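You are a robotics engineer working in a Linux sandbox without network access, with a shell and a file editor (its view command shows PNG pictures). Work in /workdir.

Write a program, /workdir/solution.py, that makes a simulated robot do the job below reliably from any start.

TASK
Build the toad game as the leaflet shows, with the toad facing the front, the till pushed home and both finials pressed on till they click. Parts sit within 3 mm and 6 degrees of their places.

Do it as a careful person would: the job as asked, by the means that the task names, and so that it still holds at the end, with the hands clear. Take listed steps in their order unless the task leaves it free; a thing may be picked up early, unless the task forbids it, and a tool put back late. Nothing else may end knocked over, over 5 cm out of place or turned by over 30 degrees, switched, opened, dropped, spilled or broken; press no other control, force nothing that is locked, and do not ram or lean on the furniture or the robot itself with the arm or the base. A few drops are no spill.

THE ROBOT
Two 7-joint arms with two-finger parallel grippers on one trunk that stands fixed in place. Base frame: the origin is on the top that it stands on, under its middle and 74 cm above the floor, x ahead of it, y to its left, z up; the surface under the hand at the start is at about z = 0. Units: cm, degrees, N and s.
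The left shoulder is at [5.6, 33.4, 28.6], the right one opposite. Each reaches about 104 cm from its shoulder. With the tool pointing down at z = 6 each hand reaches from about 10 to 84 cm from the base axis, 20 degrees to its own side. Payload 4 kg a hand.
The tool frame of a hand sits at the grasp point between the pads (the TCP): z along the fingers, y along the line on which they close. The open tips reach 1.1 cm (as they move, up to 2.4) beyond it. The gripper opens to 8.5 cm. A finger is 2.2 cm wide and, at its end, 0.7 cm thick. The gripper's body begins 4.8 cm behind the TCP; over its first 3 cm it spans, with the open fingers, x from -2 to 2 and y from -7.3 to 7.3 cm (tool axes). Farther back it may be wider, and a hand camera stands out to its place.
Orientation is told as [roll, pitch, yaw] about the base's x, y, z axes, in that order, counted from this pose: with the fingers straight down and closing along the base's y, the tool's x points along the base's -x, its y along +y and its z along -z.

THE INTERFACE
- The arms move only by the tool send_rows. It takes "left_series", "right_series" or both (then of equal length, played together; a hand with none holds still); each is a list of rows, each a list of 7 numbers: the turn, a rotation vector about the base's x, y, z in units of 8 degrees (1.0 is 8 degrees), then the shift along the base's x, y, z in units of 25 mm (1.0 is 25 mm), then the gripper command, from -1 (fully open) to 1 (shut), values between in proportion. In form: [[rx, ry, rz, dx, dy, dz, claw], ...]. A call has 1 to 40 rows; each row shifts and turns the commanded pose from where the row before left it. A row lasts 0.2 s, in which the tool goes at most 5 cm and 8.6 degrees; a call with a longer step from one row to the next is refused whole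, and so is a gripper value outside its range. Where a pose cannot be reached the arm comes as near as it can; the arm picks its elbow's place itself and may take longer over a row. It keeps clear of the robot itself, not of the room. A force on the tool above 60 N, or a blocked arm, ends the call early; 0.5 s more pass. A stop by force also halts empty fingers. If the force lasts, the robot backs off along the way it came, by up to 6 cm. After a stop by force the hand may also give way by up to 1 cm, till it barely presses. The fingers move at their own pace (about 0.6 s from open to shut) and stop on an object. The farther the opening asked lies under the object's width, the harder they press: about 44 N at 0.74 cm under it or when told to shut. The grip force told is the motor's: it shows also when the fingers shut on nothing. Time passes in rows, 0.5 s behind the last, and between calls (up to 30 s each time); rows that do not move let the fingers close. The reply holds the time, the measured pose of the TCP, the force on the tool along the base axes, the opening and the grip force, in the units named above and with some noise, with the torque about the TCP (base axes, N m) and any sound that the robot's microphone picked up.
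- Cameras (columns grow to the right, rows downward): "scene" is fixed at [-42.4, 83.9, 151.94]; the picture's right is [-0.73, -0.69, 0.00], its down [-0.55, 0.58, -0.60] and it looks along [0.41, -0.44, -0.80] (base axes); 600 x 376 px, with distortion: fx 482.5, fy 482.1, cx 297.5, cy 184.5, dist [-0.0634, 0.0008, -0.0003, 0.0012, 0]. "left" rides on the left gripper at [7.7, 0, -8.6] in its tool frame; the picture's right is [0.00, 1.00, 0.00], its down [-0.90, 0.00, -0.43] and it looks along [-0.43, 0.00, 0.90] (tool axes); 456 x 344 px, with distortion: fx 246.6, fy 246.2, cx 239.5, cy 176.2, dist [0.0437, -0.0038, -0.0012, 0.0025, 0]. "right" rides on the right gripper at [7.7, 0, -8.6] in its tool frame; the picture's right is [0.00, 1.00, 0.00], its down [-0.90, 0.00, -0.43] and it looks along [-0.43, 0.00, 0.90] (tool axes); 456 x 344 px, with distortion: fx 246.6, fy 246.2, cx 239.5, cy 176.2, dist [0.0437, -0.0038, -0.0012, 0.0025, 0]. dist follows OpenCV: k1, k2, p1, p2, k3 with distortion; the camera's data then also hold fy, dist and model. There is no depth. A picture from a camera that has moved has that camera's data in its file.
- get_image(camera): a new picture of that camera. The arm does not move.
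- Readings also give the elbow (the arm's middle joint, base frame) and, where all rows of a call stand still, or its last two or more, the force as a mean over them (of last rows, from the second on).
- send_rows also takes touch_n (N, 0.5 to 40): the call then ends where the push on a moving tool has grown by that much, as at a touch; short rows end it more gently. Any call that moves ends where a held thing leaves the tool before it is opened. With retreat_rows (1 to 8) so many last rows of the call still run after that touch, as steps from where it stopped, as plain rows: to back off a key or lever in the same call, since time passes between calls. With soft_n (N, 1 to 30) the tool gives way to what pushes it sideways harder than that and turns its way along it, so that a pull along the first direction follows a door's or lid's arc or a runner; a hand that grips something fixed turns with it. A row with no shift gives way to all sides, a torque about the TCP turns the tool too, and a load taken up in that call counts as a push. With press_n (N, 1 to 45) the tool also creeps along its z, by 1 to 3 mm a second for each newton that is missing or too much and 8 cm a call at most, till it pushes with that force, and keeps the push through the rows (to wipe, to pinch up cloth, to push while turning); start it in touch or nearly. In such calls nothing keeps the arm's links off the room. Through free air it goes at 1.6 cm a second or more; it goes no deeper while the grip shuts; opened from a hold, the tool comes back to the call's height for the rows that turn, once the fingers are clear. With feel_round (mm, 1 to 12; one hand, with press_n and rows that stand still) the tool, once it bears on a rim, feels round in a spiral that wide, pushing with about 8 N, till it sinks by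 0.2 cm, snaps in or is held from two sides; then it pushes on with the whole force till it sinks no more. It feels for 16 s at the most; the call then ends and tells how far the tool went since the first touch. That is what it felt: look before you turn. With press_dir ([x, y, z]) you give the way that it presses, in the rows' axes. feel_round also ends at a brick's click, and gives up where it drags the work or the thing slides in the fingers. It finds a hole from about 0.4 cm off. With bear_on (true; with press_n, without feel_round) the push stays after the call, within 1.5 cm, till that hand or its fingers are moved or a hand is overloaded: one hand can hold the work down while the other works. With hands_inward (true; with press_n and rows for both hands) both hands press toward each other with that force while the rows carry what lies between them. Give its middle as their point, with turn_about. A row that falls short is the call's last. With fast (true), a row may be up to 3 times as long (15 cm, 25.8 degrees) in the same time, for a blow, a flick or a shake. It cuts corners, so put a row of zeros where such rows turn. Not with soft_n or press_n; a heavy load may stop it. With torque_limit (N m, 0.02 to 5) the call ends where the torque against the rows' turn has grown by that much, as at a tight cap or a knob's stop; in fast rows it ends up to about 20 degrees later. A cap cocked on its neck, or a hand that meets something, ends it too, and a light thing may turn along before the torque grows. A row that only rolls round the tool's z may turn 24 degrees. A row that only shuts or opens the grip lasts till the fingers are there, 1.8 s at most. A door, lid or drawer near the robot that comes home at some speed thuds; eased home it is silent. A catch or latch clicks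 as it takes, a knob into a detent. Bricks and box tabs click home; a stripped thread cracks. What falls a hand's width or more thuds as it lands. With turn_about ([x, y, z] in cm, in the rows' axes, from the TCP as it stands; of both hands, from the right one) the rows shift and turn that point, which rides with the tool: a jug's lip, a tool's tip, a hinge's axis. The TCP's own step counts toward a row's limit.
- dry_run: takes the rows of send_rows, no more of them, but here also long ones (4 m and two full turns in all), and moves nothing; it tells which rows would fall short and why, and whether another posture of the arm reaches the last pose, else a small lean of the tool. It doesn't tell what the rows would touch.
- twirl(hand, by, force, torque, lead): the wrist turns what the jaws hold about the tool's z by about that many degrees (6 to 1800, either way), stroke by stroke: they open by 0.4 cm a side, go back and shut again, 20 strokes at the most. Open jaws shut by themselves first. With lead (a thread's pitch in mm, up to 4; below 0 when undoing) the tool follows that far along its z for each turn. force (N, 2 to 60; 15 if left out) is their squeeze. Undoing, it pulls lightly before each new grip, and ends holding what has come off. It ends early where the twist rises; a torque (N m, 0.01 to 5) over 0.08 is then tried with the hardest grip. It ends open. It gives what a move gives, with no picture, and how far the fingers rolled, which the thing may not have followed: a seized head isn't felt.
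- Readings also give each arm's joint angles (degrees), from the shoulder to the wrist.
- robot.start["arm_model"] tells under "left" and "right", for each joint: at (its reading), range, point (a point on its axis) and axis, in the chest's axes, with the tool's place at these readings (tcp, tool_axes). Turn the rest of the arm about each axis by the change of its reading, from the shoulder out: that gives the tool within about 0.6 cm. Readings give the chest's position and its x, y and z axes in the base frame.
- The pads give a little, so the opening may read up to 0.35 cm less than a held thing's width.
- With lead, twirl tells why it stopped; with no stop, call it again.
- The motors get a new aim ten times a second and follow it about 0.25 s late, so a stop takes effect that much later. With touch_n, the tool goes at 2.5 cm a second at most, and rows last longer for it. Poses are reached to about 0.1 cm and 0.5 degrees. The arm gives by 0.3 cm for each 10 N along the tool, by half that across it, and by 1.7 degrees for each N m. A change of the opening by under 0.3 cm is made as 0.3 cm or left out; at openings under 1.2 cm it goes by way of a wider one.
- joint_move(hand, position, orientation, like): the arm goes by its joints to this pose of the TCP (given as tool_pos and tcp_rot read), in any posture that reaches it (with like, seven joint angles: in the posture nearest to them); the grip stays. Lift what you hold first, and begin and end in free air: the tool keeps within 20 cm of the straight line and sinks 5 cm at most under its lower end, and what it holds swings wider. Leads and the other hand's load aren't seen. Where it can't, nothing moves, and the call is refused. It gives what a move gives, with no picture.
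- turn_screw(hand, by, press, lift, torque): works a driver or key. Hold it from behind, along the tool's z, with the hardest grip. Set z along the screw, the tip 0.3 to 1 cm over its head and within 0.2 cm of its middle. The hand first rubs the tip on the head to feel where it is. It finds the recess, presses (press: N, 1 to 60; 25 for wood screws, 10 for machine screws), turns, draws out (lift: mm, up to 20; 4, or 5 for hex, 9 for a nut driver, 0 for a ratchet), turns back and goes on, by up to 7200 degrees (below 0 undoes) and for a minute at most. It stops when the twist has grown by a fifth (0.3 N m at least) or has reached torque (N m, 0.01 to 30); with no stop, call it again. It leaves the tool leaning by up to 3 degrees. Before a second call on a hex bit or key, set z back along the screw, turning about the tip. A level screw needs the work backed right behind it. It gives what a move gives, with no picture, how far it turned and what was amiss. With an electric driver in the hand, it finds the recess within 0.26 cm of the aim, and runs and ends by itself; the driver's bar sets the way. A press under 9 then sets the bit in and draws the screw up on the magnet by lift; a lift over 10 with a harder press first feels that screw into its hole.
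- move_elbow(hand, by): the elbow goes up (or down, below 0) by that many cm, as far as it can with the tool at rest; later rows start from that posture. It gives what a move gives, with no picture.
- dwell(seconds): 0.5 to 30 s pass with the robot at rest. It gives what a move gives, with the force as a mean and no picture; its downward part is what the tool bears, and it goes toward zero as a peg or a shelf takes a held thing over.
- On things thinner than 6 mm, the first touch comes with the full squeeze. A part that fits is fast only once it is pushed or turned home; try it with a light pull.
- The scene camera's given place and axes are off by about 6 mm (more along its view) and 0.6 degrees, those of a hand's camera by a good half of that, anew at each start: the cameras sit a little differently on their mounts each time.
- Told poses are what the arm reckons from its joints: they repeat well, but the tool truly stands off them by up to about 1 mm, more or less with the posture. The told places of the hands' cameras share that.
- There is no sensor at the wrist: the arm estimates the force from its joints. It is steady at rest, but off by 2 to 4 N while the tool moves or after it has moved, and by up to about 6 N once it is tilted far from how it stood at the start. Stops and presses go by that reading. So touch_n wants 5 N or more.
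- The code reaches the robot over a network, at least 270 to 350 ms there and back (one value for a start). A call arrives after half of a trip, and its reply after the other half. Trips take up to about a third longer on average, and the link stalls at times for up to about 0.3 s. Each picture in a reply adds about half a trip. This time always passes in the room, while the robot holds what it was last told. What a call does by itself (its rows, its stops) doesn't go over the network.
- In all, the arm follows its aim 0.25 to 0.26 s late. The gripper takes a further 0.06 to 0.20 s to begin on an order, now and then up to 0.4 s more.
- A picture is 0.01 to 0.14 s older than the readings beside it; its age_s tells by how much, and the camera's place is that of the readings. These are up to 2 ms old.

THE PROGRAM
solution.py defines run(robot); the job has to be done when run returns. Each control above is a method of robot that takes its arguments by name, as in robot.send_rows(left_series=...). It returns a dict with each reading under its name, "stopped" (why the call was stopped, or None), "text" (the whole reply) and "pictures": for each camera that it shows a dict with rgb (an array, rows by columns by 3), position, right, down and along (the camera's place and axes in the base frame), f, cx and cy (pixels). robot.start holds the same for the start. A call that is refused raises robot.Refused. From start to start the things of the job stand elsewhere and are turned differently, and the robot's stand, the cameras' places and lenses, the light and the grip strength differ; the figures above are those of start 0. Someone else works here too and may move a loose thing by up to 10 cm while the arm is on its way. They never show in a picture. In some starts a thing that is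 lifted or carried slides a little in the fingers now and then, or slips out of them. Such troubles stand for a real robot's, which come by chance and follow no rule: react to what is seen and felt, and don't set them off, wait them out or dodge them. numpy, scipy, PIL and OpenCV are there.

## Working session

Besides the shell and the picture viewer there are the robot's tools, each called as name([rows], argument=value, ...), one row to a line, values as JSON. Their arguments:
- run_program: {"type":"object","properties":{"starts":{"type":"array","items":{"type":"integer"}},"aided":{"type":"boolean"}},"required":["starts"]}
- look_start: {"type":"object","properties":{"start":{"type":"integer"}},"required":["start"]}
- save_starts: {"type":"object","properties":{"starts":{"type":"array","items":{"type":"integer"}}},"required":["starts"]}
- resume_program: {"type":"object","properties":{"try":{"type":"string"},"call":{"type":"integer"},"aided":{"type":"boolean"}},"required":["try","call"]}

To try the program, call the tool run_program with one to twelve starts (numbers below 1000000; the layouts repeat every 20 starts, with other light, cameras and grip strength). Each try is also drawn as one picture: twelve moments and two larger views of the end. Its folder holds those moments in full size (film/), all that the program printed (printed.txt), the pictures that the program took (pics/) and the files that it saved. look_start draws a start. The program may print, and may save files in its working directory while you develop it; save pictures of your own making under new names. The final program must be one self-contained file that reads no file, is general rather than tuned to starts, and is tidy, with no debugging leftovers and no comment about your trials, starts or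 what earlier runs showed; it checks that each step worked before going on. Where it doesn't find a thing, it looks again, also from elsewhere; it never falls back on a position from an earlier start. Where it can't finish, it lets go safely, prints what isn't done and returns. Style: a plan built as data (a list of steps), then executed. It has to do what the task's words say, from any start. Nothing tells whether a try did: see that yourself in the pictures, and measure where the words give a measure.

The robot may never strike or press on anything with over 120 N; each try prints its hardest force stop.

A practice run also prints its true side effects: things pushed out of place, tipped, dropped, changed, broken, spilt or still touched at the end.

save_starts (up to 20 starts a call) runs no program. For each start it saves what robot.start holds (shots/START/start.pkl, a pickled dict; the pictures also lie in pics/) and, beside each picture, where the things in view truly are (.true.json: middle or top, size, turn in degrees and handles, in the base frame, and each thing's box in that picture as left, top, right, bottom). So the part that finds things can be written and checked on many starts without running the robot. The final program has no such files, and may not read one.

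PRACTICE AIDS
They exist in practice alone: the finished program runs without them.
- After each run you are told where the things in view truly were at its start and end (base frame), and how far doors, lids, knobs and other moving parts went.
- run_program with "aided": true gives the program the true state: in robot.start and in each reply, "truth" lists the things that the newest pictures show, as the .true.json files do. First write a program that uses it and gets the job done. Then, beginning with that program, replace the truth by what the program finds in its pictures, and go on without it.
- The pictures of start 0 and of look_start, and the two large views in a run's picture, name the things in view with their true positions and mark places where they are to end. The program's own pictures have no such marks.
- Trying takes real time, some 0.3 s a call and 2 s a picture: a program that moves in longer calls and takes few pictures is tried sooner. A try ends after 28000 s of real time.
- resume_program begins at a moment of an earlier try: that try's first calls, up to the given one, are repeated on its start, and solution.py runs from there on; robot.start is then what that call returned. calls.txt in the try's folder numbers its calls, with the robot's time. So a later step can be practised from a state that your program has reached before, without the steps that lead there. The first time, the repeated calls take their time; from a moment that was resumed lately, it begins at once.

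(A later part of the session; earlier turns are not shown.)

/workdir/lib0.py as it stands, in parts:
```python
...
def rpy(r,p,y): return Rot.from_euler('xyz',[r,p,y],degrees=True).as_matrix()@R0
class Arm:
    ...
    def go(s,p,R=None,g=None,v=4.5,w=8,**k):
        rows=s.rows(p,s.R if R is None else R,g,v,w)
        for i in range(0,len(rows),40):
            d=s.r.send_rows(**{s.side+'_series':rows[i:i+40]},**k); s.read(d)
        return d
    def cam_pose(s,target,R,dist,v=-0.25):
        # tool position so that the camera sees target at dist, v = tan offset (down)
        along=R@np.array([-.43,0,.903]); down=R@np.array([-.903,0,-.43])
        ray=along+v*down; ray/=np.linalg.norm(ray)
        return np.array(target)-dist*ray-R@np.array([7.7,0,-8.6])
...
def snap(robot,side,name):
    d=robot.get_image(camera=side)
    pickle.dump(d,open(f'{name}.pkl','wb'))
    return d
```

run_program(starts=[0], aided=true)

```text
start 0: the program ran to its end; ended at 37 s after 27 calls; force stops 0; side effects: none; picture: runs/002_start0/film.png
truly, at the start (base frame, cm): toad game cabinet middle [30.1, 14.0, 7.9], turned 175.0 degrees; back wall middle [34.0, 44.5, 5.0], turned 0.0 degrees; side wall middle [34.0, 39.0, 4.6], turned 0.0 degrees; side wall middle [34.0, 33.5, 4.6], turned 0.0 degrees; brass toad middle [35.9, -7.6, 3.5], turned 39.0 degrees; brass mill middle [42.5, -6.0, 1.9], turned -90.0 degrees; brass bridge middle [36.7, -13.2, 2.7], turned 0.0 degrees; brass bridge middle [36.7, -18.4, 2.7], turned 0.0 degrees; score till middle [26.4, -11.4, 2.3], turned 179.0 degrees; brass finial middle [43.0, -14.5, 2.4], turned -90.0 degrees; brass finial middle [43.0, -19.0, 2.4], turned -90.0 degrees; toad game leaflet middle [58.9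, -12.5, 13.3], turned -88.0 degrees; brass parts board middle [34.5, -12.0, 1.0], turned -90.0 degrees; wall board rack middle [34.0, 39.0, 1.1], turned -90.0 degrees
truly, at the end (base frame, cm): toad game cabinet middle [30.1, 14.0, 7.9], turned 175.0 degrees; back wall middle [34.0, 44.5, 5.0], turned 0.0 degrees; side wall middle [34.0, 39.0, 4.6], turned 0.0 degrees; side wall middle [34.0, 33.5, 4.6], turned 0.0 degrees; brass toad middle [35.9, -7.6, 3.5], turned 39.0 degrees; brass mill middle [42.5, -6.0, 1.9], turned -90.0 degrees; brass bridge middle [36.7, -13.2, 2.7], turned 0.0 degrees; brass bridge middle [36.7, -18.4, 2.7], turned 0.0 degrees; score till middle [26.4, -11.4, 2.3], turned 179.0 degrees; brass finial middle [43.0, -14.5, 2.4], turned -90.0 degrees; brass finial middle [43.0, -19.0, 2.4], turned -90.0 degrees; toad game leaflet middle [58.9, -12.5, 13.3], turned -88.0 degrees; brass parts board middle [34.5, -12.0, 1.0], turned -90.0 degrees; wall board rack middle [34.0, 39.0, 1.1], turned -90.0 degrees
w: [3.59, 60.89, 60.11]
right_tool_pos: [43.05, -16.16, 29.84]
right_tcp_rot: [-0.1, -0.1, 0.2]
right_ft_force: [0.1, 0.1, -0.1]
right_wrist_torque: [-0.02, 0.0, 0.0]
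right_finger_gap: 8.53
right_gripper_force: 0.1
right_joint angles: [-8.8, 20.0, -46.1, 90.3, 14.9, 75.9, 141.0]
right_elbow: [19.69, -35.9, 68.31]
left joints allow a turn about the tool's z of: [50.0, -360.0]
chest position: [0.01, -0.01, 28.58]
chest axes: [[1.0, 0.0, 0.0], [0.0, 1.0, 0.0], [0.0, 0.0, 1.0]]
dict_keys(['stopped', 'text', 'clock', 'left_tool_pos', 'left_tcp_rot', 'left_ft_force', 'left_wrist_torque', 'left_finger_gap', 'left_gripper_force', 'left_joint angles', 'left_elbow', 'right_tool_pos', 'right_tcp_rot', 'right_ft_force', 'right_wrist_torque', 'right_finger_gap', 'right_gripper_force', 'right_joint angles', 'right_elbow', "left joints allow a turn about the tool's z of", 'chest position', 'chest axes', 'truth', 'pictures']) dict_keys([])
clock: 4.6
left_tool_pos: [30.07, 44.95, 35.0]
left_tcp_rot: [0.0, 0.0, 0.0]
left_ft_force: [-0.3, -0.6, 1.4]
left_wrist_torque: [0.23, -0.2, 0.21]
left_finger_gap: 8.53
left_gripper_force: 0.0
left_joint angles: [-91.9, 42.3, -121.0, 102.7, 35.9, 100.1, 150.0]
left_elbow: [3.59, 60.89, 60.11]
right_tool_pos: [41.12, -12.48, 38.29]
right_tcp_rot: [0.2, -35.0, -0.2]
right_ft_force: [0.0, -0.7, -0.7]
right_wrist_torque: [-0.29, -0.21, -0.07]
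right_finger_gap: 8.53
right_gripper_force: 0.0
right_joint angles: [-7.8, -6.8, -49.8, 106.6, 22.5, 53.3, 127.2]
right_elbow: [0.49, -33.01, 70.32]
right joints allow a turn about the tool's z of: [250.0, -50.0]
chest position: [0.01, -0.01, 28.58]
chest axes: [[1.0, 0.0, 0.0], [0.0, 1.0, 0.0], [0.0, 0.0, 1.0]]
[61.91584977 -0.5        32.72127329] [61.93 -0.5  32.68] None
[ 61.91584977 -12.5         32.72127329] [ 61.84 -12.49  32.73] None
[ 61.91584977 -24.5         32.72127329] [ 61.88 -24.5   32.74] None
[57.22784977 -0.5        26.24127329] [57.26 -0.51 26.3 ] None
[ 57.22784977 -12.5         26.24127329] [ 57.15 -12.36  26.18] None
[ 57.22784977 -24.5         26.24127329] [ 57.11 -24.4   26.2 ] None
[55.15947752 -0.5        20.11090438] [55.22 -0.63 20.23] None
[ 55.15947752 -12.5         20.11090438] [ 55.13 -12.44  20.09] None
[ 55.15947752 -24.5         20.11090438] [ 55.2  -24.49  20.15] None
[51.64347752 -0.5        15.25090438] [51.66 -0.45 15.33] None
[ 51.64347752 -12.5         15.25090438] [ 51.6  -12.42  15.31] None
[ 51.64347752 -24.5         15.25090438] [ 51.62 -24.47  15.3 ] None
```

```bash
cd /workdir; ls runs/002_start0 runs/002_start0/pics; cat runs/002_start0/calls.txt | head; head -c 3000 runs/002_start0/printed.txt; python3 -c "
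import pickle,cv2,numpy as np
def L(n):
    d=pickle.load(open(f'runs/002_start0/{n}.pkl','rb')); return cv2.cvtColor(d['pictures']['right']['rgb'],cv2.COLOR_RGB2BGR)[::-1,::-1]
cv2.imwrite('tmp/a.png',cv2.resize(L('leaf_all'),None,fx=3,fy=3,interpolation=cv2.INTER_CUBIC))
cv2.imwrite('tmp/b.png',cv2.resize(np.vstack([np.hstack([L(f'leaf_{i}{j}') for j in range(3)]) for i in range(4)]),None,fx=1.3,fy=1.3,interpolation=cv2.INTER_CUBIC))
"
```

```text
runs/002_start0:
calls.txt
film
film.png
leaf_00.pkl
leaf_01.pkl
leaf_02.pkl
leaf_10.pkl
leaf_11.pkl
leaf_12.pkl
leaf_20.pkl
leaf_21.pkl
leaf_22.pkl
leaf_30.pkl
leaf_31.pkl
leaf_32.pkl
leaf_all.pkl
pics
printed.txt
solution.py

runs/002_start0/pics:
000_left.json
000_left.png
000_right.json
000_right.png
000_scene.json
000_scene.png
003_right.json
003_right.png
006_right.json
006_right.png
008_right.json
008_right.png
010_right.json
010_right.png
013_right.json
013_right.png
015_right.json
015_right.png
017_right.json
017_right.png
020_right.json
020_right.png
023_right.json
023_right.png
025_right.json
025_right.png
028_right.json
028_right.png
030_right.json
030_right.png
032_right.json
032_right.png
1 2.7 s send_rows
2 4.6 s send_rows
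3 4.9 s get_image
4 7.4 s send_rows
5 7.8 s get_image
6 9.4 s send_rows
7 9.8 s get_image
8 11.5 s send_rows
9 11.8 s get_image
10 14.8 s send_rows
[{'name': 'toad game cabinet', 'centre': [30.1, 14.0, 7.9], 'size': [22.0, 18.0, 15.8], 'yaw': 175.0, 'tilt': 0, 'foot_top_z': [0.0, 15.8]}, {'name': 'back wall', 'centre': [34.0, 44.5, 5.0], 'size': [18.8, 0.8, 8.3], 'yaw': 0.0, 'tilt': 0, 'foot_top_z': [0.8, 9.1]}, {'name': 'side wall', 'centre': [34.0, 39.0, 4.6], 'size': [14.8, 0.8, 7.6], 'yaw': 0.0, 'tilt': 0, 'foot_top_z': [0.8, 8.4]}, {'name': 'side wall', 'centre': [34.0, 33.5, 4.6], 'size': [14.8, 0.8, 7.6], 'yaw': 0.0, 'tilt': 0, 'foot_top_z': [0.8, 8.4]}, {'name': 'brass toad', 'centre': [35.9, -7.6, 3.5], 'size': [3.6, 4.3, 5.4], 'yaw': 39.0, 'tilt': 0, 'foot_top_z': [0.8, 6.2]}, {'name': 'brass mill', 'centre': [42.5, -6.0, 1.9], 'size': [5.4, 2.9, 2.9], 'yaw': -90.0, 'tilt': 45, 'foot_top_z': [-0.2, 3.9]}, {'name': 'brass bridge', 'centre': [36.7, -13.2, 2.7], 'size': [4.2, 1.4, 3.8], 'yaw': 0.0, 'tilt': 0, 'foot_top_z': [0.8, 4.6]}, {'name': 'brass bridge', 'centre': [36.7, -18.4, 2.7], 'size': [4.2, 1.4, 3.8], 'yaw': 0.0, 'tilt': 0, 'foot_top_z': [0.8, 4.6]}, {'name': 'score till', 'centre': [26.4, -11.4, 2.3], 'size': [11.2, 8.6, 3.0], 'yaw': 179.0, 'tilt': 0, 'foot_top_z': [0.8, 3.8]}, {'name': 'brass finial', 'centre': [43.0, -14.5, 2.4], 'size': [2.4, 2.4, 3.2], 'yaw': -90.0, 'tilt': 0, 'foot_top_z': [0.8, 4.0]}, {'name': 'brass finial', 'centre': [43.0, -19.0, 2.4], 'size': [2.4, 2.4, 3.2], 'yaw': -90.0, 'tilt': 0, 'foot_top_z': [0.8, 4.0]}, {'name': 'toad game leaflet', 'centre': [58.9, -12.5, 13.3], 'size': [42.0, 19.3, 26.5], 'yaw': -88.0, 'tilt': 0, 'foot_top_z': [0.0, 26.5]}, {'name': 'brass parts board', 'centre': [34.5, -12.0, 1.0], 'size': [20.0,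 23.0, 2.0], 'yaw': -90.0, 'tilt': 0, 'foot_top_z': [0.0, 2.0]}, {'name': 'wall board rack', 'centre': [34.0, 39.0, 1.1], 'size': [17.0, 22.0, 2.2], 'yaw': -90.0, 'tilt': 0, 'foot_top_z': [0.0, 2.2]}]
clock: 2.7
left_tool_pos: [30.07, 44.94, 35.0]
left_tcp_rot: [0.0, 0.0, 0.0]
left_ft_force: [-0.3, -0.7, 1.3]
left_wrist_torque: [0.25, -0.2, 0.2]
left_finger_gap: 8.53
left_gripper_force: 0.3
left_joint angles: [-91.9, 42.3, -121.0, 102.7, 35.9, 100.1, 150.0]
left_elbow: [3.59, 60.89, 60.11]
right_tool_pos: [43.05, -16.16, 29.84]
right_tcp_rot: [-0.1, -0.1, 0.2]
right_ft_force: [0.1, 0.1, -0.1]
right_wrist_torque: [-0.02, 0.0, 0.0]
right_finger_gap: 8.53
right_gripper_force: 0.1
right_joint angles: [-8.8, 20.0, -46.1, 90.3, 14.9, 75.9, 141.0]
right_elbow: [19.69, -35.9, 68.31]
left joints allow a turn about the tool's z of: [50.0, -360.0]
chest position: [0.01, -0.01, 28.58]
chest axes: [[1.0, 0.0, 0.0], [0.0, 1.0, 0.0], [0.0, 0.0, 1.0]]
dict_keys(['stopped', 'text', 'clock', 'left_tool_pos', 'left_tcp_rot', 'left_ft_force', 'left_wrist_torque', 'left_finger_gap', 'left_gripper_force', 'left_joint angles', 'left_elbow', 'right_tool_pos', 'right_tcp_rot', 'right_ft_force', 'right_wrist_torque', 'right_finger_gap', 'right_gripper_force', 'right_joint angles', 'right_elbow', "left joints allow a turn about the tool's z of", 'chest 
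```

View /workdir/tmp/a.png

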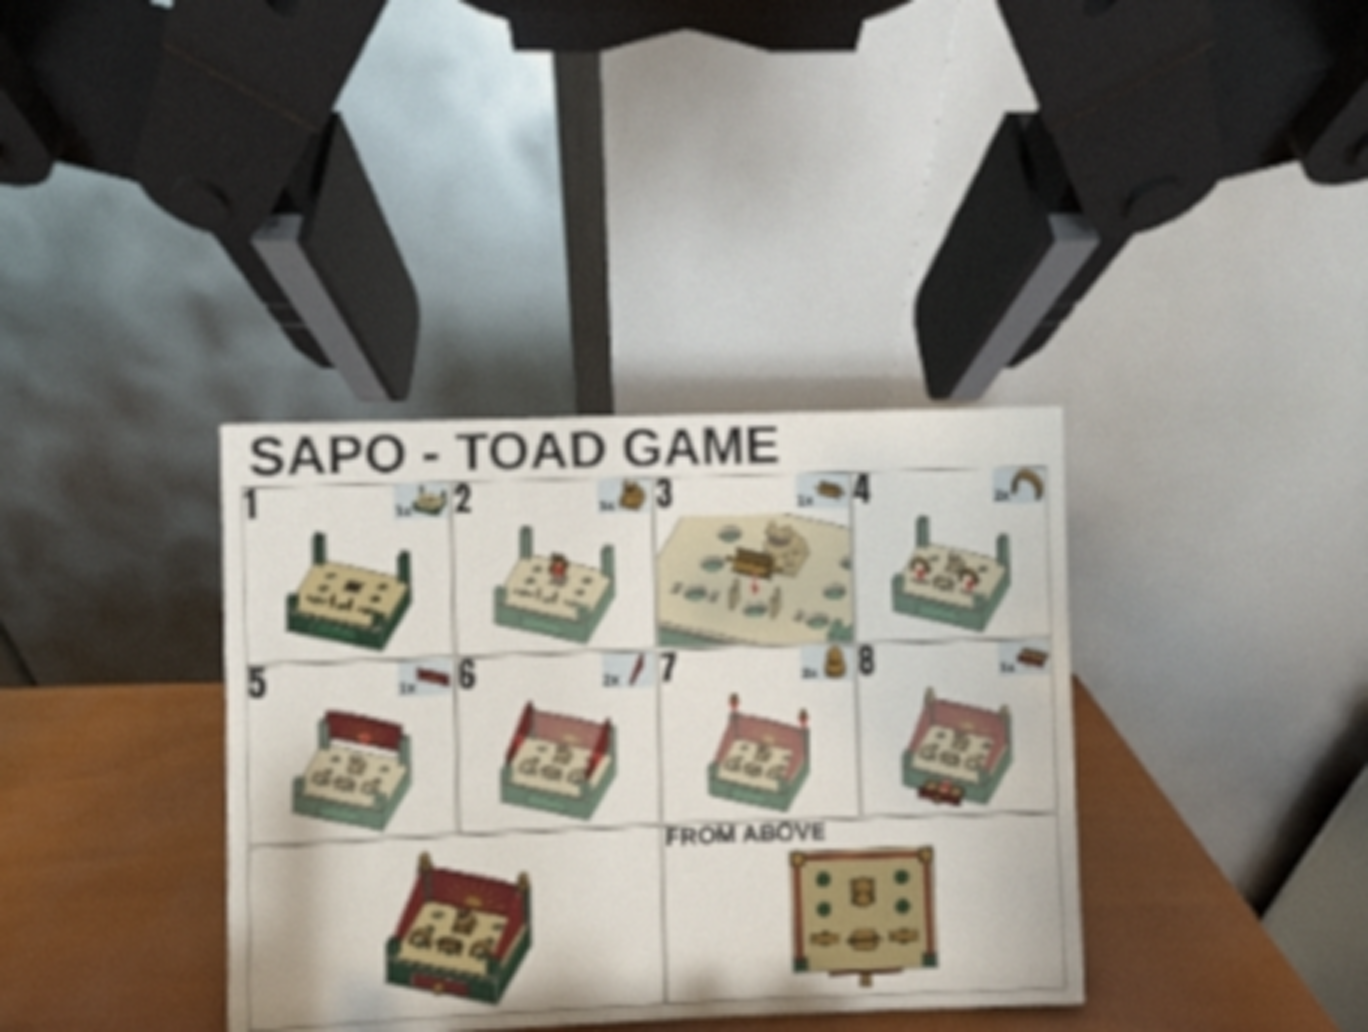

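View /workdir/tmp/b.png

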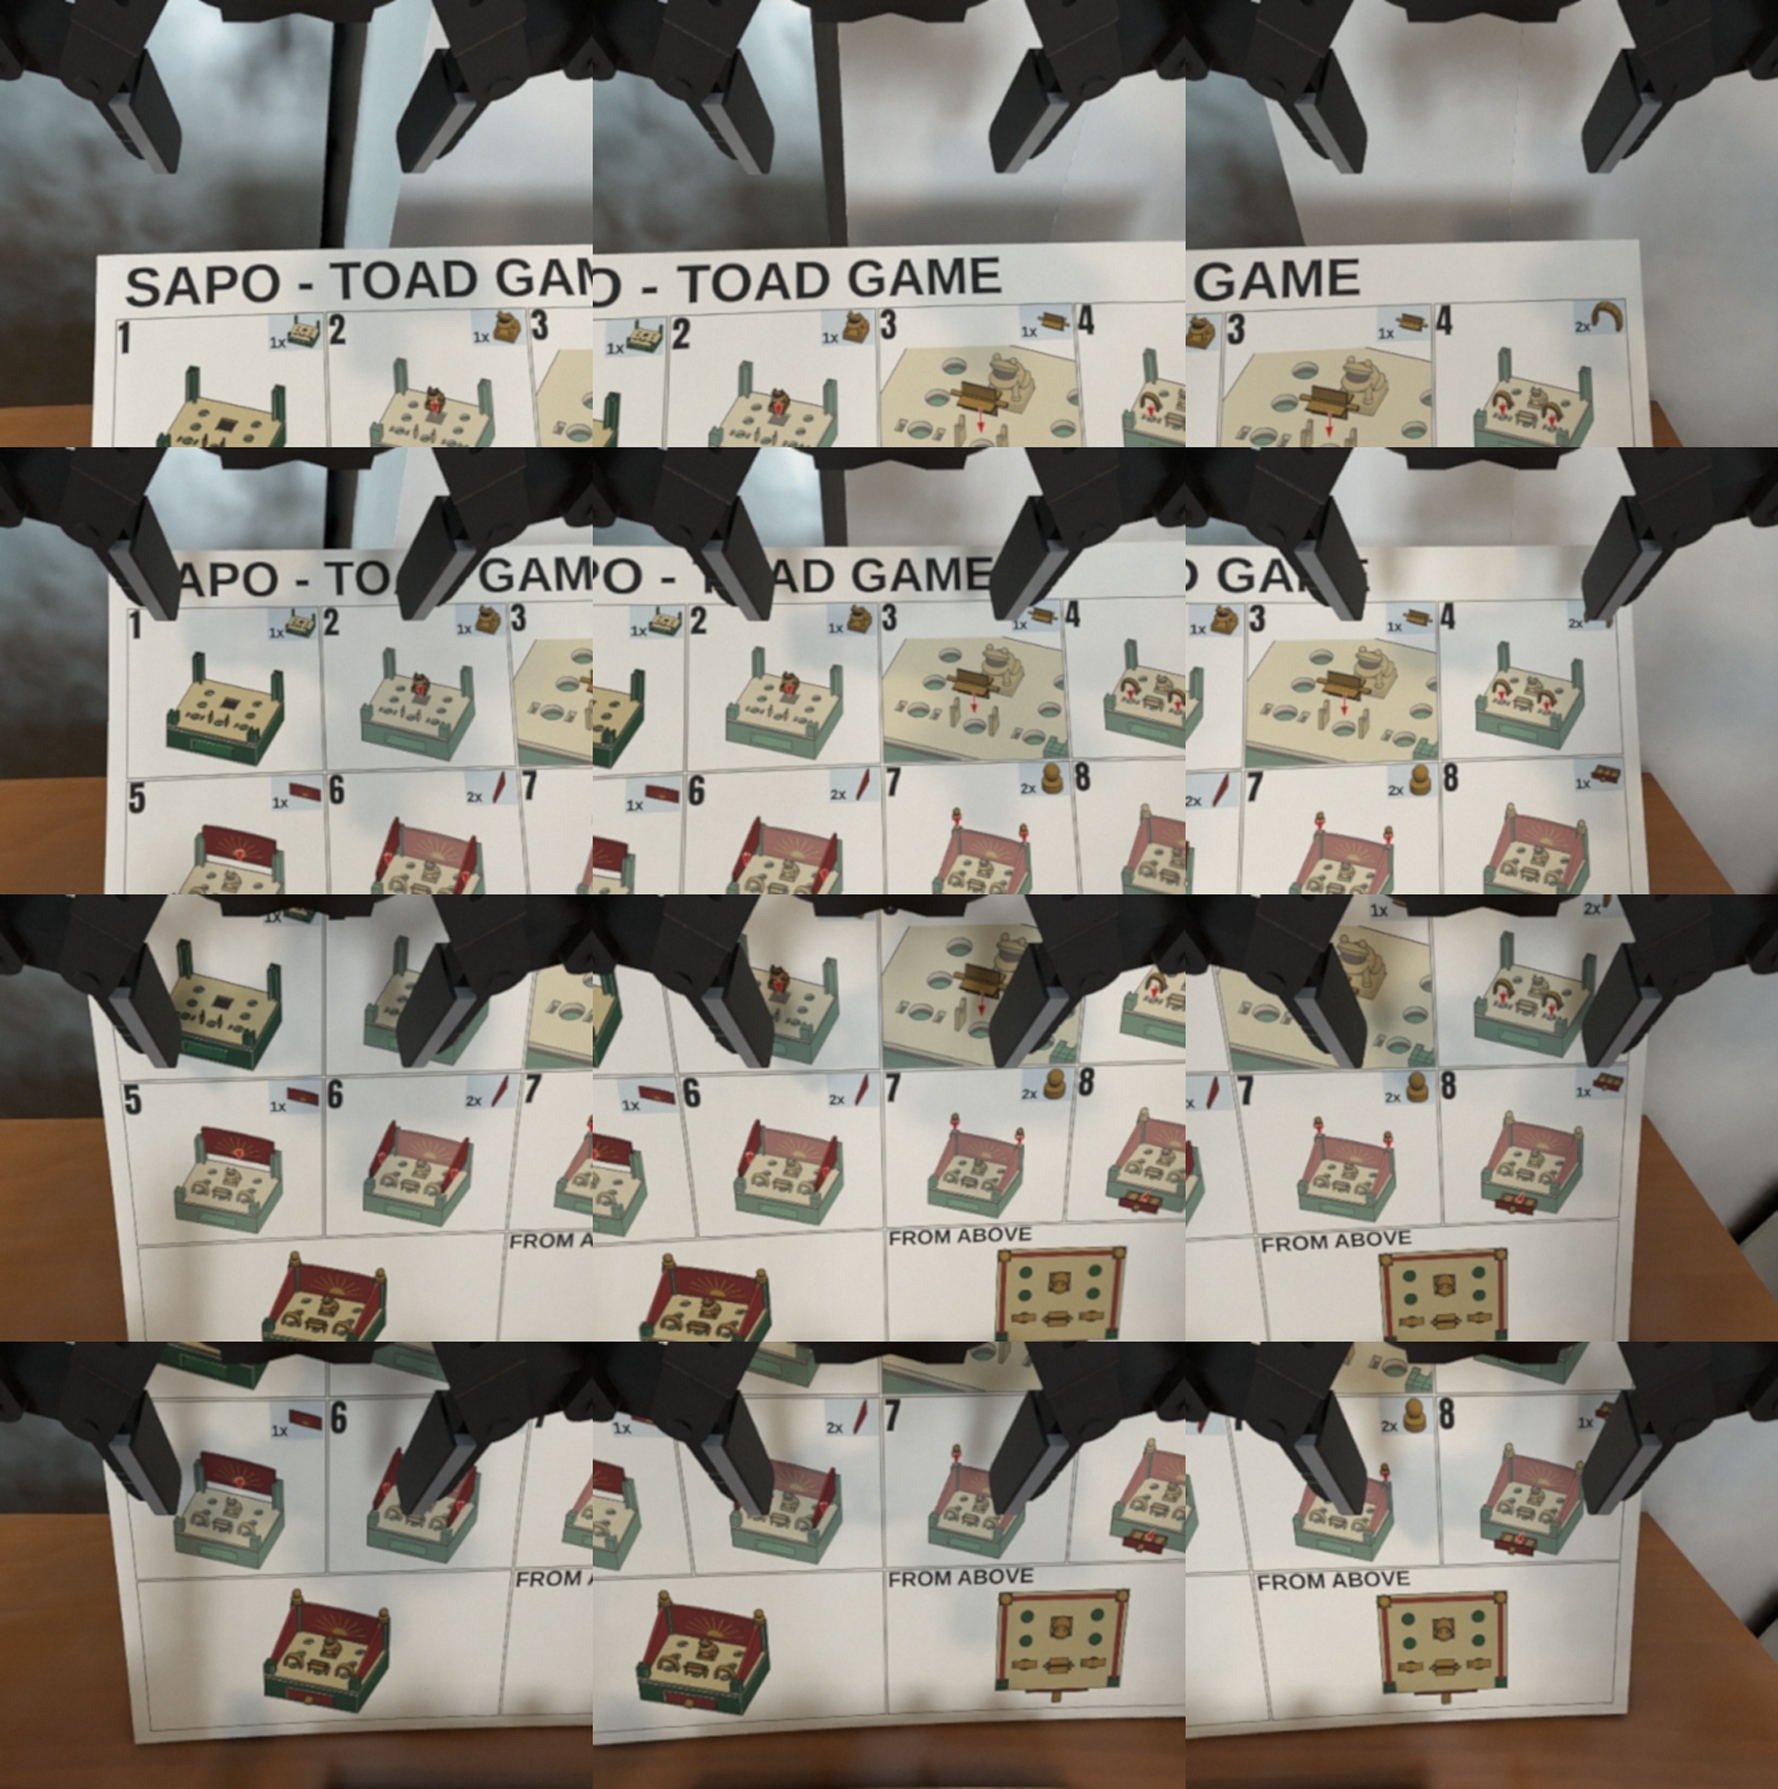

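```bash
cd /workdir; python3 -c "
import pickle,cv2,numpy as np
def L(n):
    d=pickle.load(open(f'runs/002_start0/{n}.pkl','rb')); return cv2.cvtColor(d['pictures']['right']['rgb'],cv2.COLOR_RGB2BGR)[::-1,::-1]
def Z(n,x,y,w=160,h=130): return cv2.resize(L(n)[y:y+h,x:x+w],None,fx=4,fy=4,interpolation=cv2.INTER_CUBIC)
cv2.imwrite('tmp/a.png',np.vstack([np.hstack([Z('leaf_10',95,120),Z('leaf_12',40,115),Z('leaf_12',190,115)]),np.hstack([Z('leaf_30',160,180),Z('leaf_32',120,175),Z('leaf_22',180,130)])]))
"
cat > ex1.py <<'EOF'
def look(a,target,az,tilt,dist,name,v=-.25):
    # camera view direction: azimuth az (deg), tilt from vertical
    off=25.5+np.degrees(np.arctan(v))
    R=Rot.from_euler('z',az,degrees=True).as_matrix()@rpy(0,-(tilt-off),0)
    p=a.cam_pose(target,R,dist,v)
    if a.p[2]<24: a.go(a.p*[1,1,0]+[0,0,24])
    a.go([p[0],p[1],max(p[2],24)],R)
    d=a.go(p,R); d=a.go(p,R); print(name,p.round(1),a.mp,d['stopped'],d[a.side+'_joint angles']); snap(a.r,a.side,name)
def run(robot):
    a=Arm(robot,'right'); l=Arm(robot,'left')
    a.go([35,-45,35])
    c=np.array([30.1,14,7.9])
    look(l,c,0,0,30,'cab_top0',v=-.3)
    look(l,c,-90,0,30,'cab_top1',v=-.3)
    look(l,c,-90,35,28,'cab_obl1',v=-.3)
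    look(l,c+[0,9,-2],-90,50,28,'cab_obl2',v=-.3)
    for i,(dx,dy) in enumerate(((-6,5),(0,5),(6,5),(0,-2))):
        look(l,c+[dx,dy,0],-90,10,17,f'cab_cl{i}',v=-.3)
    l.go(l.p+[0,0,15])
    for i,(dx,dy,z,az) in enumerate(((-10,8,2,-90),(10,8,2,-90),(-10,-8,7,-90),(10,-8,7,-90))):
        look(l,c+[dx,dy,z],az,15,15,f'cab_post{i}',v=-.2)
    l.go(l.p*[1,1,0]+[0,0,30])
    r=np.array([34,39,5])
    look(l,r,0,0,28,'rack0',v=-.3)
    look(l,r,0,30,28,'rack1',v=-.3)
    look(l,r,-90,0,25,'rack2',v=-.3)
    look(l,r,-90,45,25,'rack3',v=-.3)
    l.go(l.p*[1,1,0]+[0,0,35]); l.go([30,45,35],rpy(0,0,0))
    b=np.array([34.5,-12,1.5])
    look(a,b,0,0,28,'board0',v=-.3)
    look(a,b+[5,0,0],0,10,16,'board1',v=-.3)
    look(a,b+[-8,0,0],0,10,16,'board2',v=-.3)
    look(a,b+[5,0,0],90,40,19,'board3',v=-.2)
    look(a,b+[-8,0,0],90,40,19,'board4',v=-.2)
    look(a,b+[4,0,1],0,45,20,'board5',v=-.2)
    a.go(a.p*[1,1,0]+[0,0,32])
    look(a,c+[0,-3,3],90,40,26,'cab_back',v=-.3)
    look(a,r+[0,0,0],90,50,30,'rack4',v=-.1)
EOF
cat lib0.py ex1.py > solution.py
```

```text
(no output)
```

View /workdir/tmp/a.png

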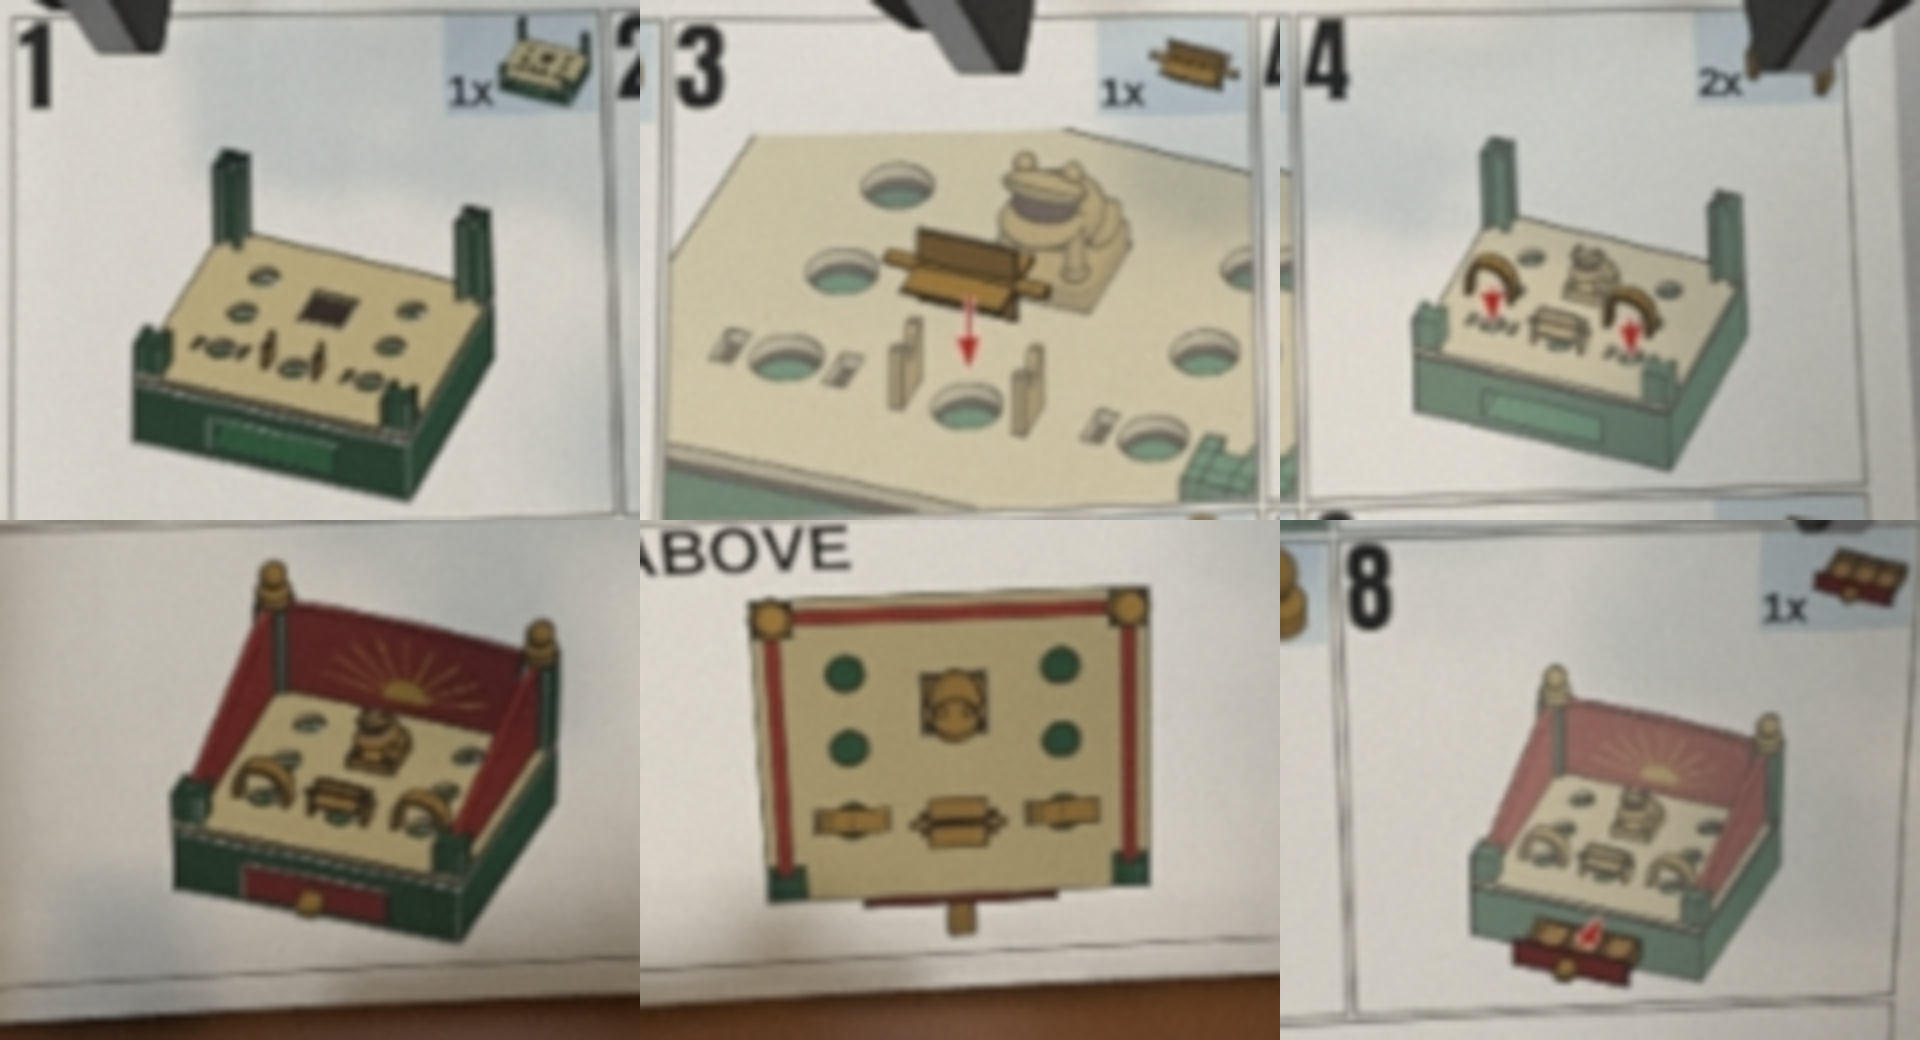

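run_program(starts=[0], aided=true)

```text
start 0: the program ran to its end; ended at 151 s after 116 calls; force stops 0; side effects: none; picture: runs/003_start0/film.png
truly, at the start (base frame, cm): toad game cabinet middle [30.1, 14.0, 7.9], turned 175.0 degrees; back wall middle [34.0, 44.5, 5.0], turned 0.0 degrees; side wall middle [34.0, 39.0, 4.6], turned 0.0 degrees; side wall middle [34.0, 33.5, 4.6], turned 0.0 degrees; brass toad middle [35.9, -7.6, 3.5], turned 39.0 degrees; brass mill middle [42.5, -6.0, 1.9], turned -90.0 degrees; brass bridge middle [36.7, -13.2, 2.7], turned 0.0 degrees; brass bridge middle [36.7, -18.4, 2.7], turned 0.0 degrees; score till middle [26.4, -11.4, 2.3], turned 179.0 degrees; brass finial middle [43.0, -14.5, 2.4], turned -90.0 degrees; brass finial middle [43.0, -19.0, 2.4], turned -90.0 degrees; toad game leaflet middle [58.9, -12.5, 13.3], turned -88.0 degrees; brass parts board middle [34.5, -12.0, 1.0], turned -90.0 degrees; wall board rack middle [34.0, 39.0, 1.1], turned -90.0 degrees
truly, at the end (base frame, cm): toad game cabinet middle [30.1, 14.0, 7.9], turned 175.0 degrees; back wall middle [34.0, 44.5, 5.0], turned 0.0 degrees; side wall middle [34.0, 39.0, 4.6], turned 0.0 degrees; side wall middle [34.0, 33.5, 4.6], turned 0.0 degrees; brass toad middle [35.9, -7.6, 3.5], turned 39.0 degrees; brass mill middle [42.5, -6.0, 1.9], turned -90.0 degrees; brass bridge middle [36.7, -13.2, 2.7], turned 0.0 degrees; brass bridge middle [36.7, -18.4, 2.7], turned 0.0 degrees; score till middle [26.4, -11.4, 2.3], turned 179.0 degrees; brass finial middle [43.0, -14.5, 2.4], turned -90.0 degrees; brass finial middle [43.0, -19.0, 2.4], turned -90.0 degrees; wall board rack middle [34.0, 39.0,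 1.1], turned -90.0 degrees; brass parts board middle [34.5, -12.0, 1.0], turned -90.0 degrees
cab_top0 [36.4 14.  28.2] [36.39 14.   28.2 ] None [-19.9, 33.5, -77.8, 94.1, 25.7, 83.9, 118.9]
cab_top1 [30.1  7.7 28.2] [30.04  7.64 28.19] None [0.2, 44.8, -95.1, 96.4, 43.2, 97.4, 171.4]
cab_obl1 [30.1 19.3 26.5] [30.06 19.26 26.48] None [-37.6, 76.7, -139.3, 124.0, 52.6, 93.5, 167.3]
cab_obl2 [30.1 33.  22.5] [29.87 32.47 23.39] None [-46.8, 105.6, -166.2, 123.5, 46.3, 117.5, 175.3]
cab_cl0 [24.1 14.1 16.2] [23.9  13.57 17.04] None [-7.6, 62.3, -111.5, 128.7, 56.2, 87.3, 144.1]
cab_cl1 [30.1 14.1 16.2] [29.86 13.6  17.02] None [-11.4, 68.0, -110.8, 122.0, 61.0, 93.9, 154.0]
cab_cl2 [36.1 14.1 16.2] [35.91 13.57 17.01] None [-13.5, 72.1, -109.8, 114.0, 65.8, 99.0, 164.2]
cab_cl3 [30.1  7.1 16.2] [29.91  6.55 17.05] None [-0.6, 66.8, -104.8, 114.0, 63.5, 92.4, 152.7]
cab_post0 [20.1 18.1 15.9] [19.84 17.59 16.72] None [-10.3, 59.3, -117.0, 137.0, 50.9, 83.6, 137.8]
cab_post1 [40.1 18.1 15.9] [39.92 17.55 16.78] None [-19.3, 76.4, -112.2, 111.2, 68.9, 104.4, 172.4]
cab_post2 [20.1  2.1 20.9] [19.92  1.55 21.75] None [14.1, 56.9, -104.8, 111.1, 54.6, 89.8, 140.2]
cab_post3 [40.1  2.1 20.9] [39.93  1.57 21.73] None [3.2, 66.7, -102.6, 89.9, 66.5, 101.1, 171.8]
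rack0 [40.3 39.  23.3] [40.12 38.52 24.13] None [-55.8, 55.7, -99.9, 99.9, 47.7, 98.4, 131.2]
rack1 [30.3 39.  24. ] [30.17 38.52 24.85] None [-88.7, 53.3, -136.3, 135.5, 52.3, 79.6, 115.4]
rack2 [34.  32.7 20.3] [33.83 32.2  21.2 ] None [-35.6, 70.8, -122.6, 121.1, 54.8, 114.5, 173.5]
rack3 [34.  45.4 20.3] [33.82 32.5  21.14] None [-36.6, 72.2, -124.3, 121.4, 54.8, 115.0, 173.7]
board0 [ 40.8 -12.   19.8] [ 40.81 -12.04  19.83] None [-8.2, 38.2, -59.4, 94.8, 27.4, 72.4, 122.7]
board1 [ 44.6 -12.    8.8] [ 44.6  -12.     8.82] None [-2.3, 43.9, -48.8, 105.3, 43.6, 50.4, 112.0]
board2 [ 31.6 -12.    8.8] [ 31.58 -12.04   8.81] None [4.9, 33.2, -48.0, 125.3, 42.6, 38.3, 96.7]
board3 [ 39.5 -13.5  11.7] [ 39.51 -13.61  11.63] None [-28.2, 97.6, -120.1, 122.8, 81.9, 93.6, 175.4]
board4 [ 26.5 -13.5  11.7] [ 26.51 -13.55  11.73] None [-24.3, 88.4, -120.9, 144.3, 77.5, 84.5, 147.1]
board5 [ 35.4 -12.   13.2] [ 35.36 -11.98  13.19] None [5.7, 42.1, -75.5, 137.9, 86.6, 69.6, 40.3]
cab_back [30.1  5.3 27.5] [30.14  5.44 27.38] None [-4.9, 66.6, -116.8, 111.7, 71.3, 75.5, 153.3]
rack4 [34.  27.  20.7] [34.   26.86 22.22] None [22.4, 72.2, -98.6, 81.8, 82.8, 69.8, 162.0]
```

```bash
cd /workdir; cat > viz.py <<'EOF'
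import pickle,cv2,numpy as np,sys
def P(run,n):
    d=pickle.load(open(f'{run}/{n}.pkl','rb')); return list(d['pictures'].values())[0]
def sheet(run,names,out,cols=2,z=2,gamma=0.75,rows_keep=344):
    ims=[]
    for n in names:
        im=cv2.cvtColor(P(run,n)['rgb'],cv2.COLOR_RGB2BGR)[:rows_keep]
        im=(255*(im/255.)**gamma).astype(np.uint8)
        im=cv2.resize(im,None,fx=z,fy=z,interpolation=cv2.INTER_CUBIC)
        cv2.putText(im,n,(5,20),0,.6,(0,255,255),2); ims.append(im)
    while len(ims)%cols: ims.append(ims[0]*0)
    cv2.imwrite(out,np.vstack([np.hstack(ims[i:i+cols]) for i in range(0,len(ims),cols)]))
EOF
python3 -c "
from viz import *
r='runs/003_start0'
sheet(r,['cab_top0','cab_top1','cab_obl1','cab_obl2','cab_back','cab_cl1'],'tmp/a.png',rows_keep=260)
sheet(r,['cab_cl0','cab_cl3','cab_post0','cab_post1','cab_post2','cab_post3'],'tmp/b.png',rows_keep=260)
sheet(r,['board%d'%i for i in range(6)],'tmp/c.png',rows_keep=260)
sheet(r,['rack0','rack1','rack2','rack4'],'tmp/d.png',rows_keep=260)
"
```

```text
(no output)
```

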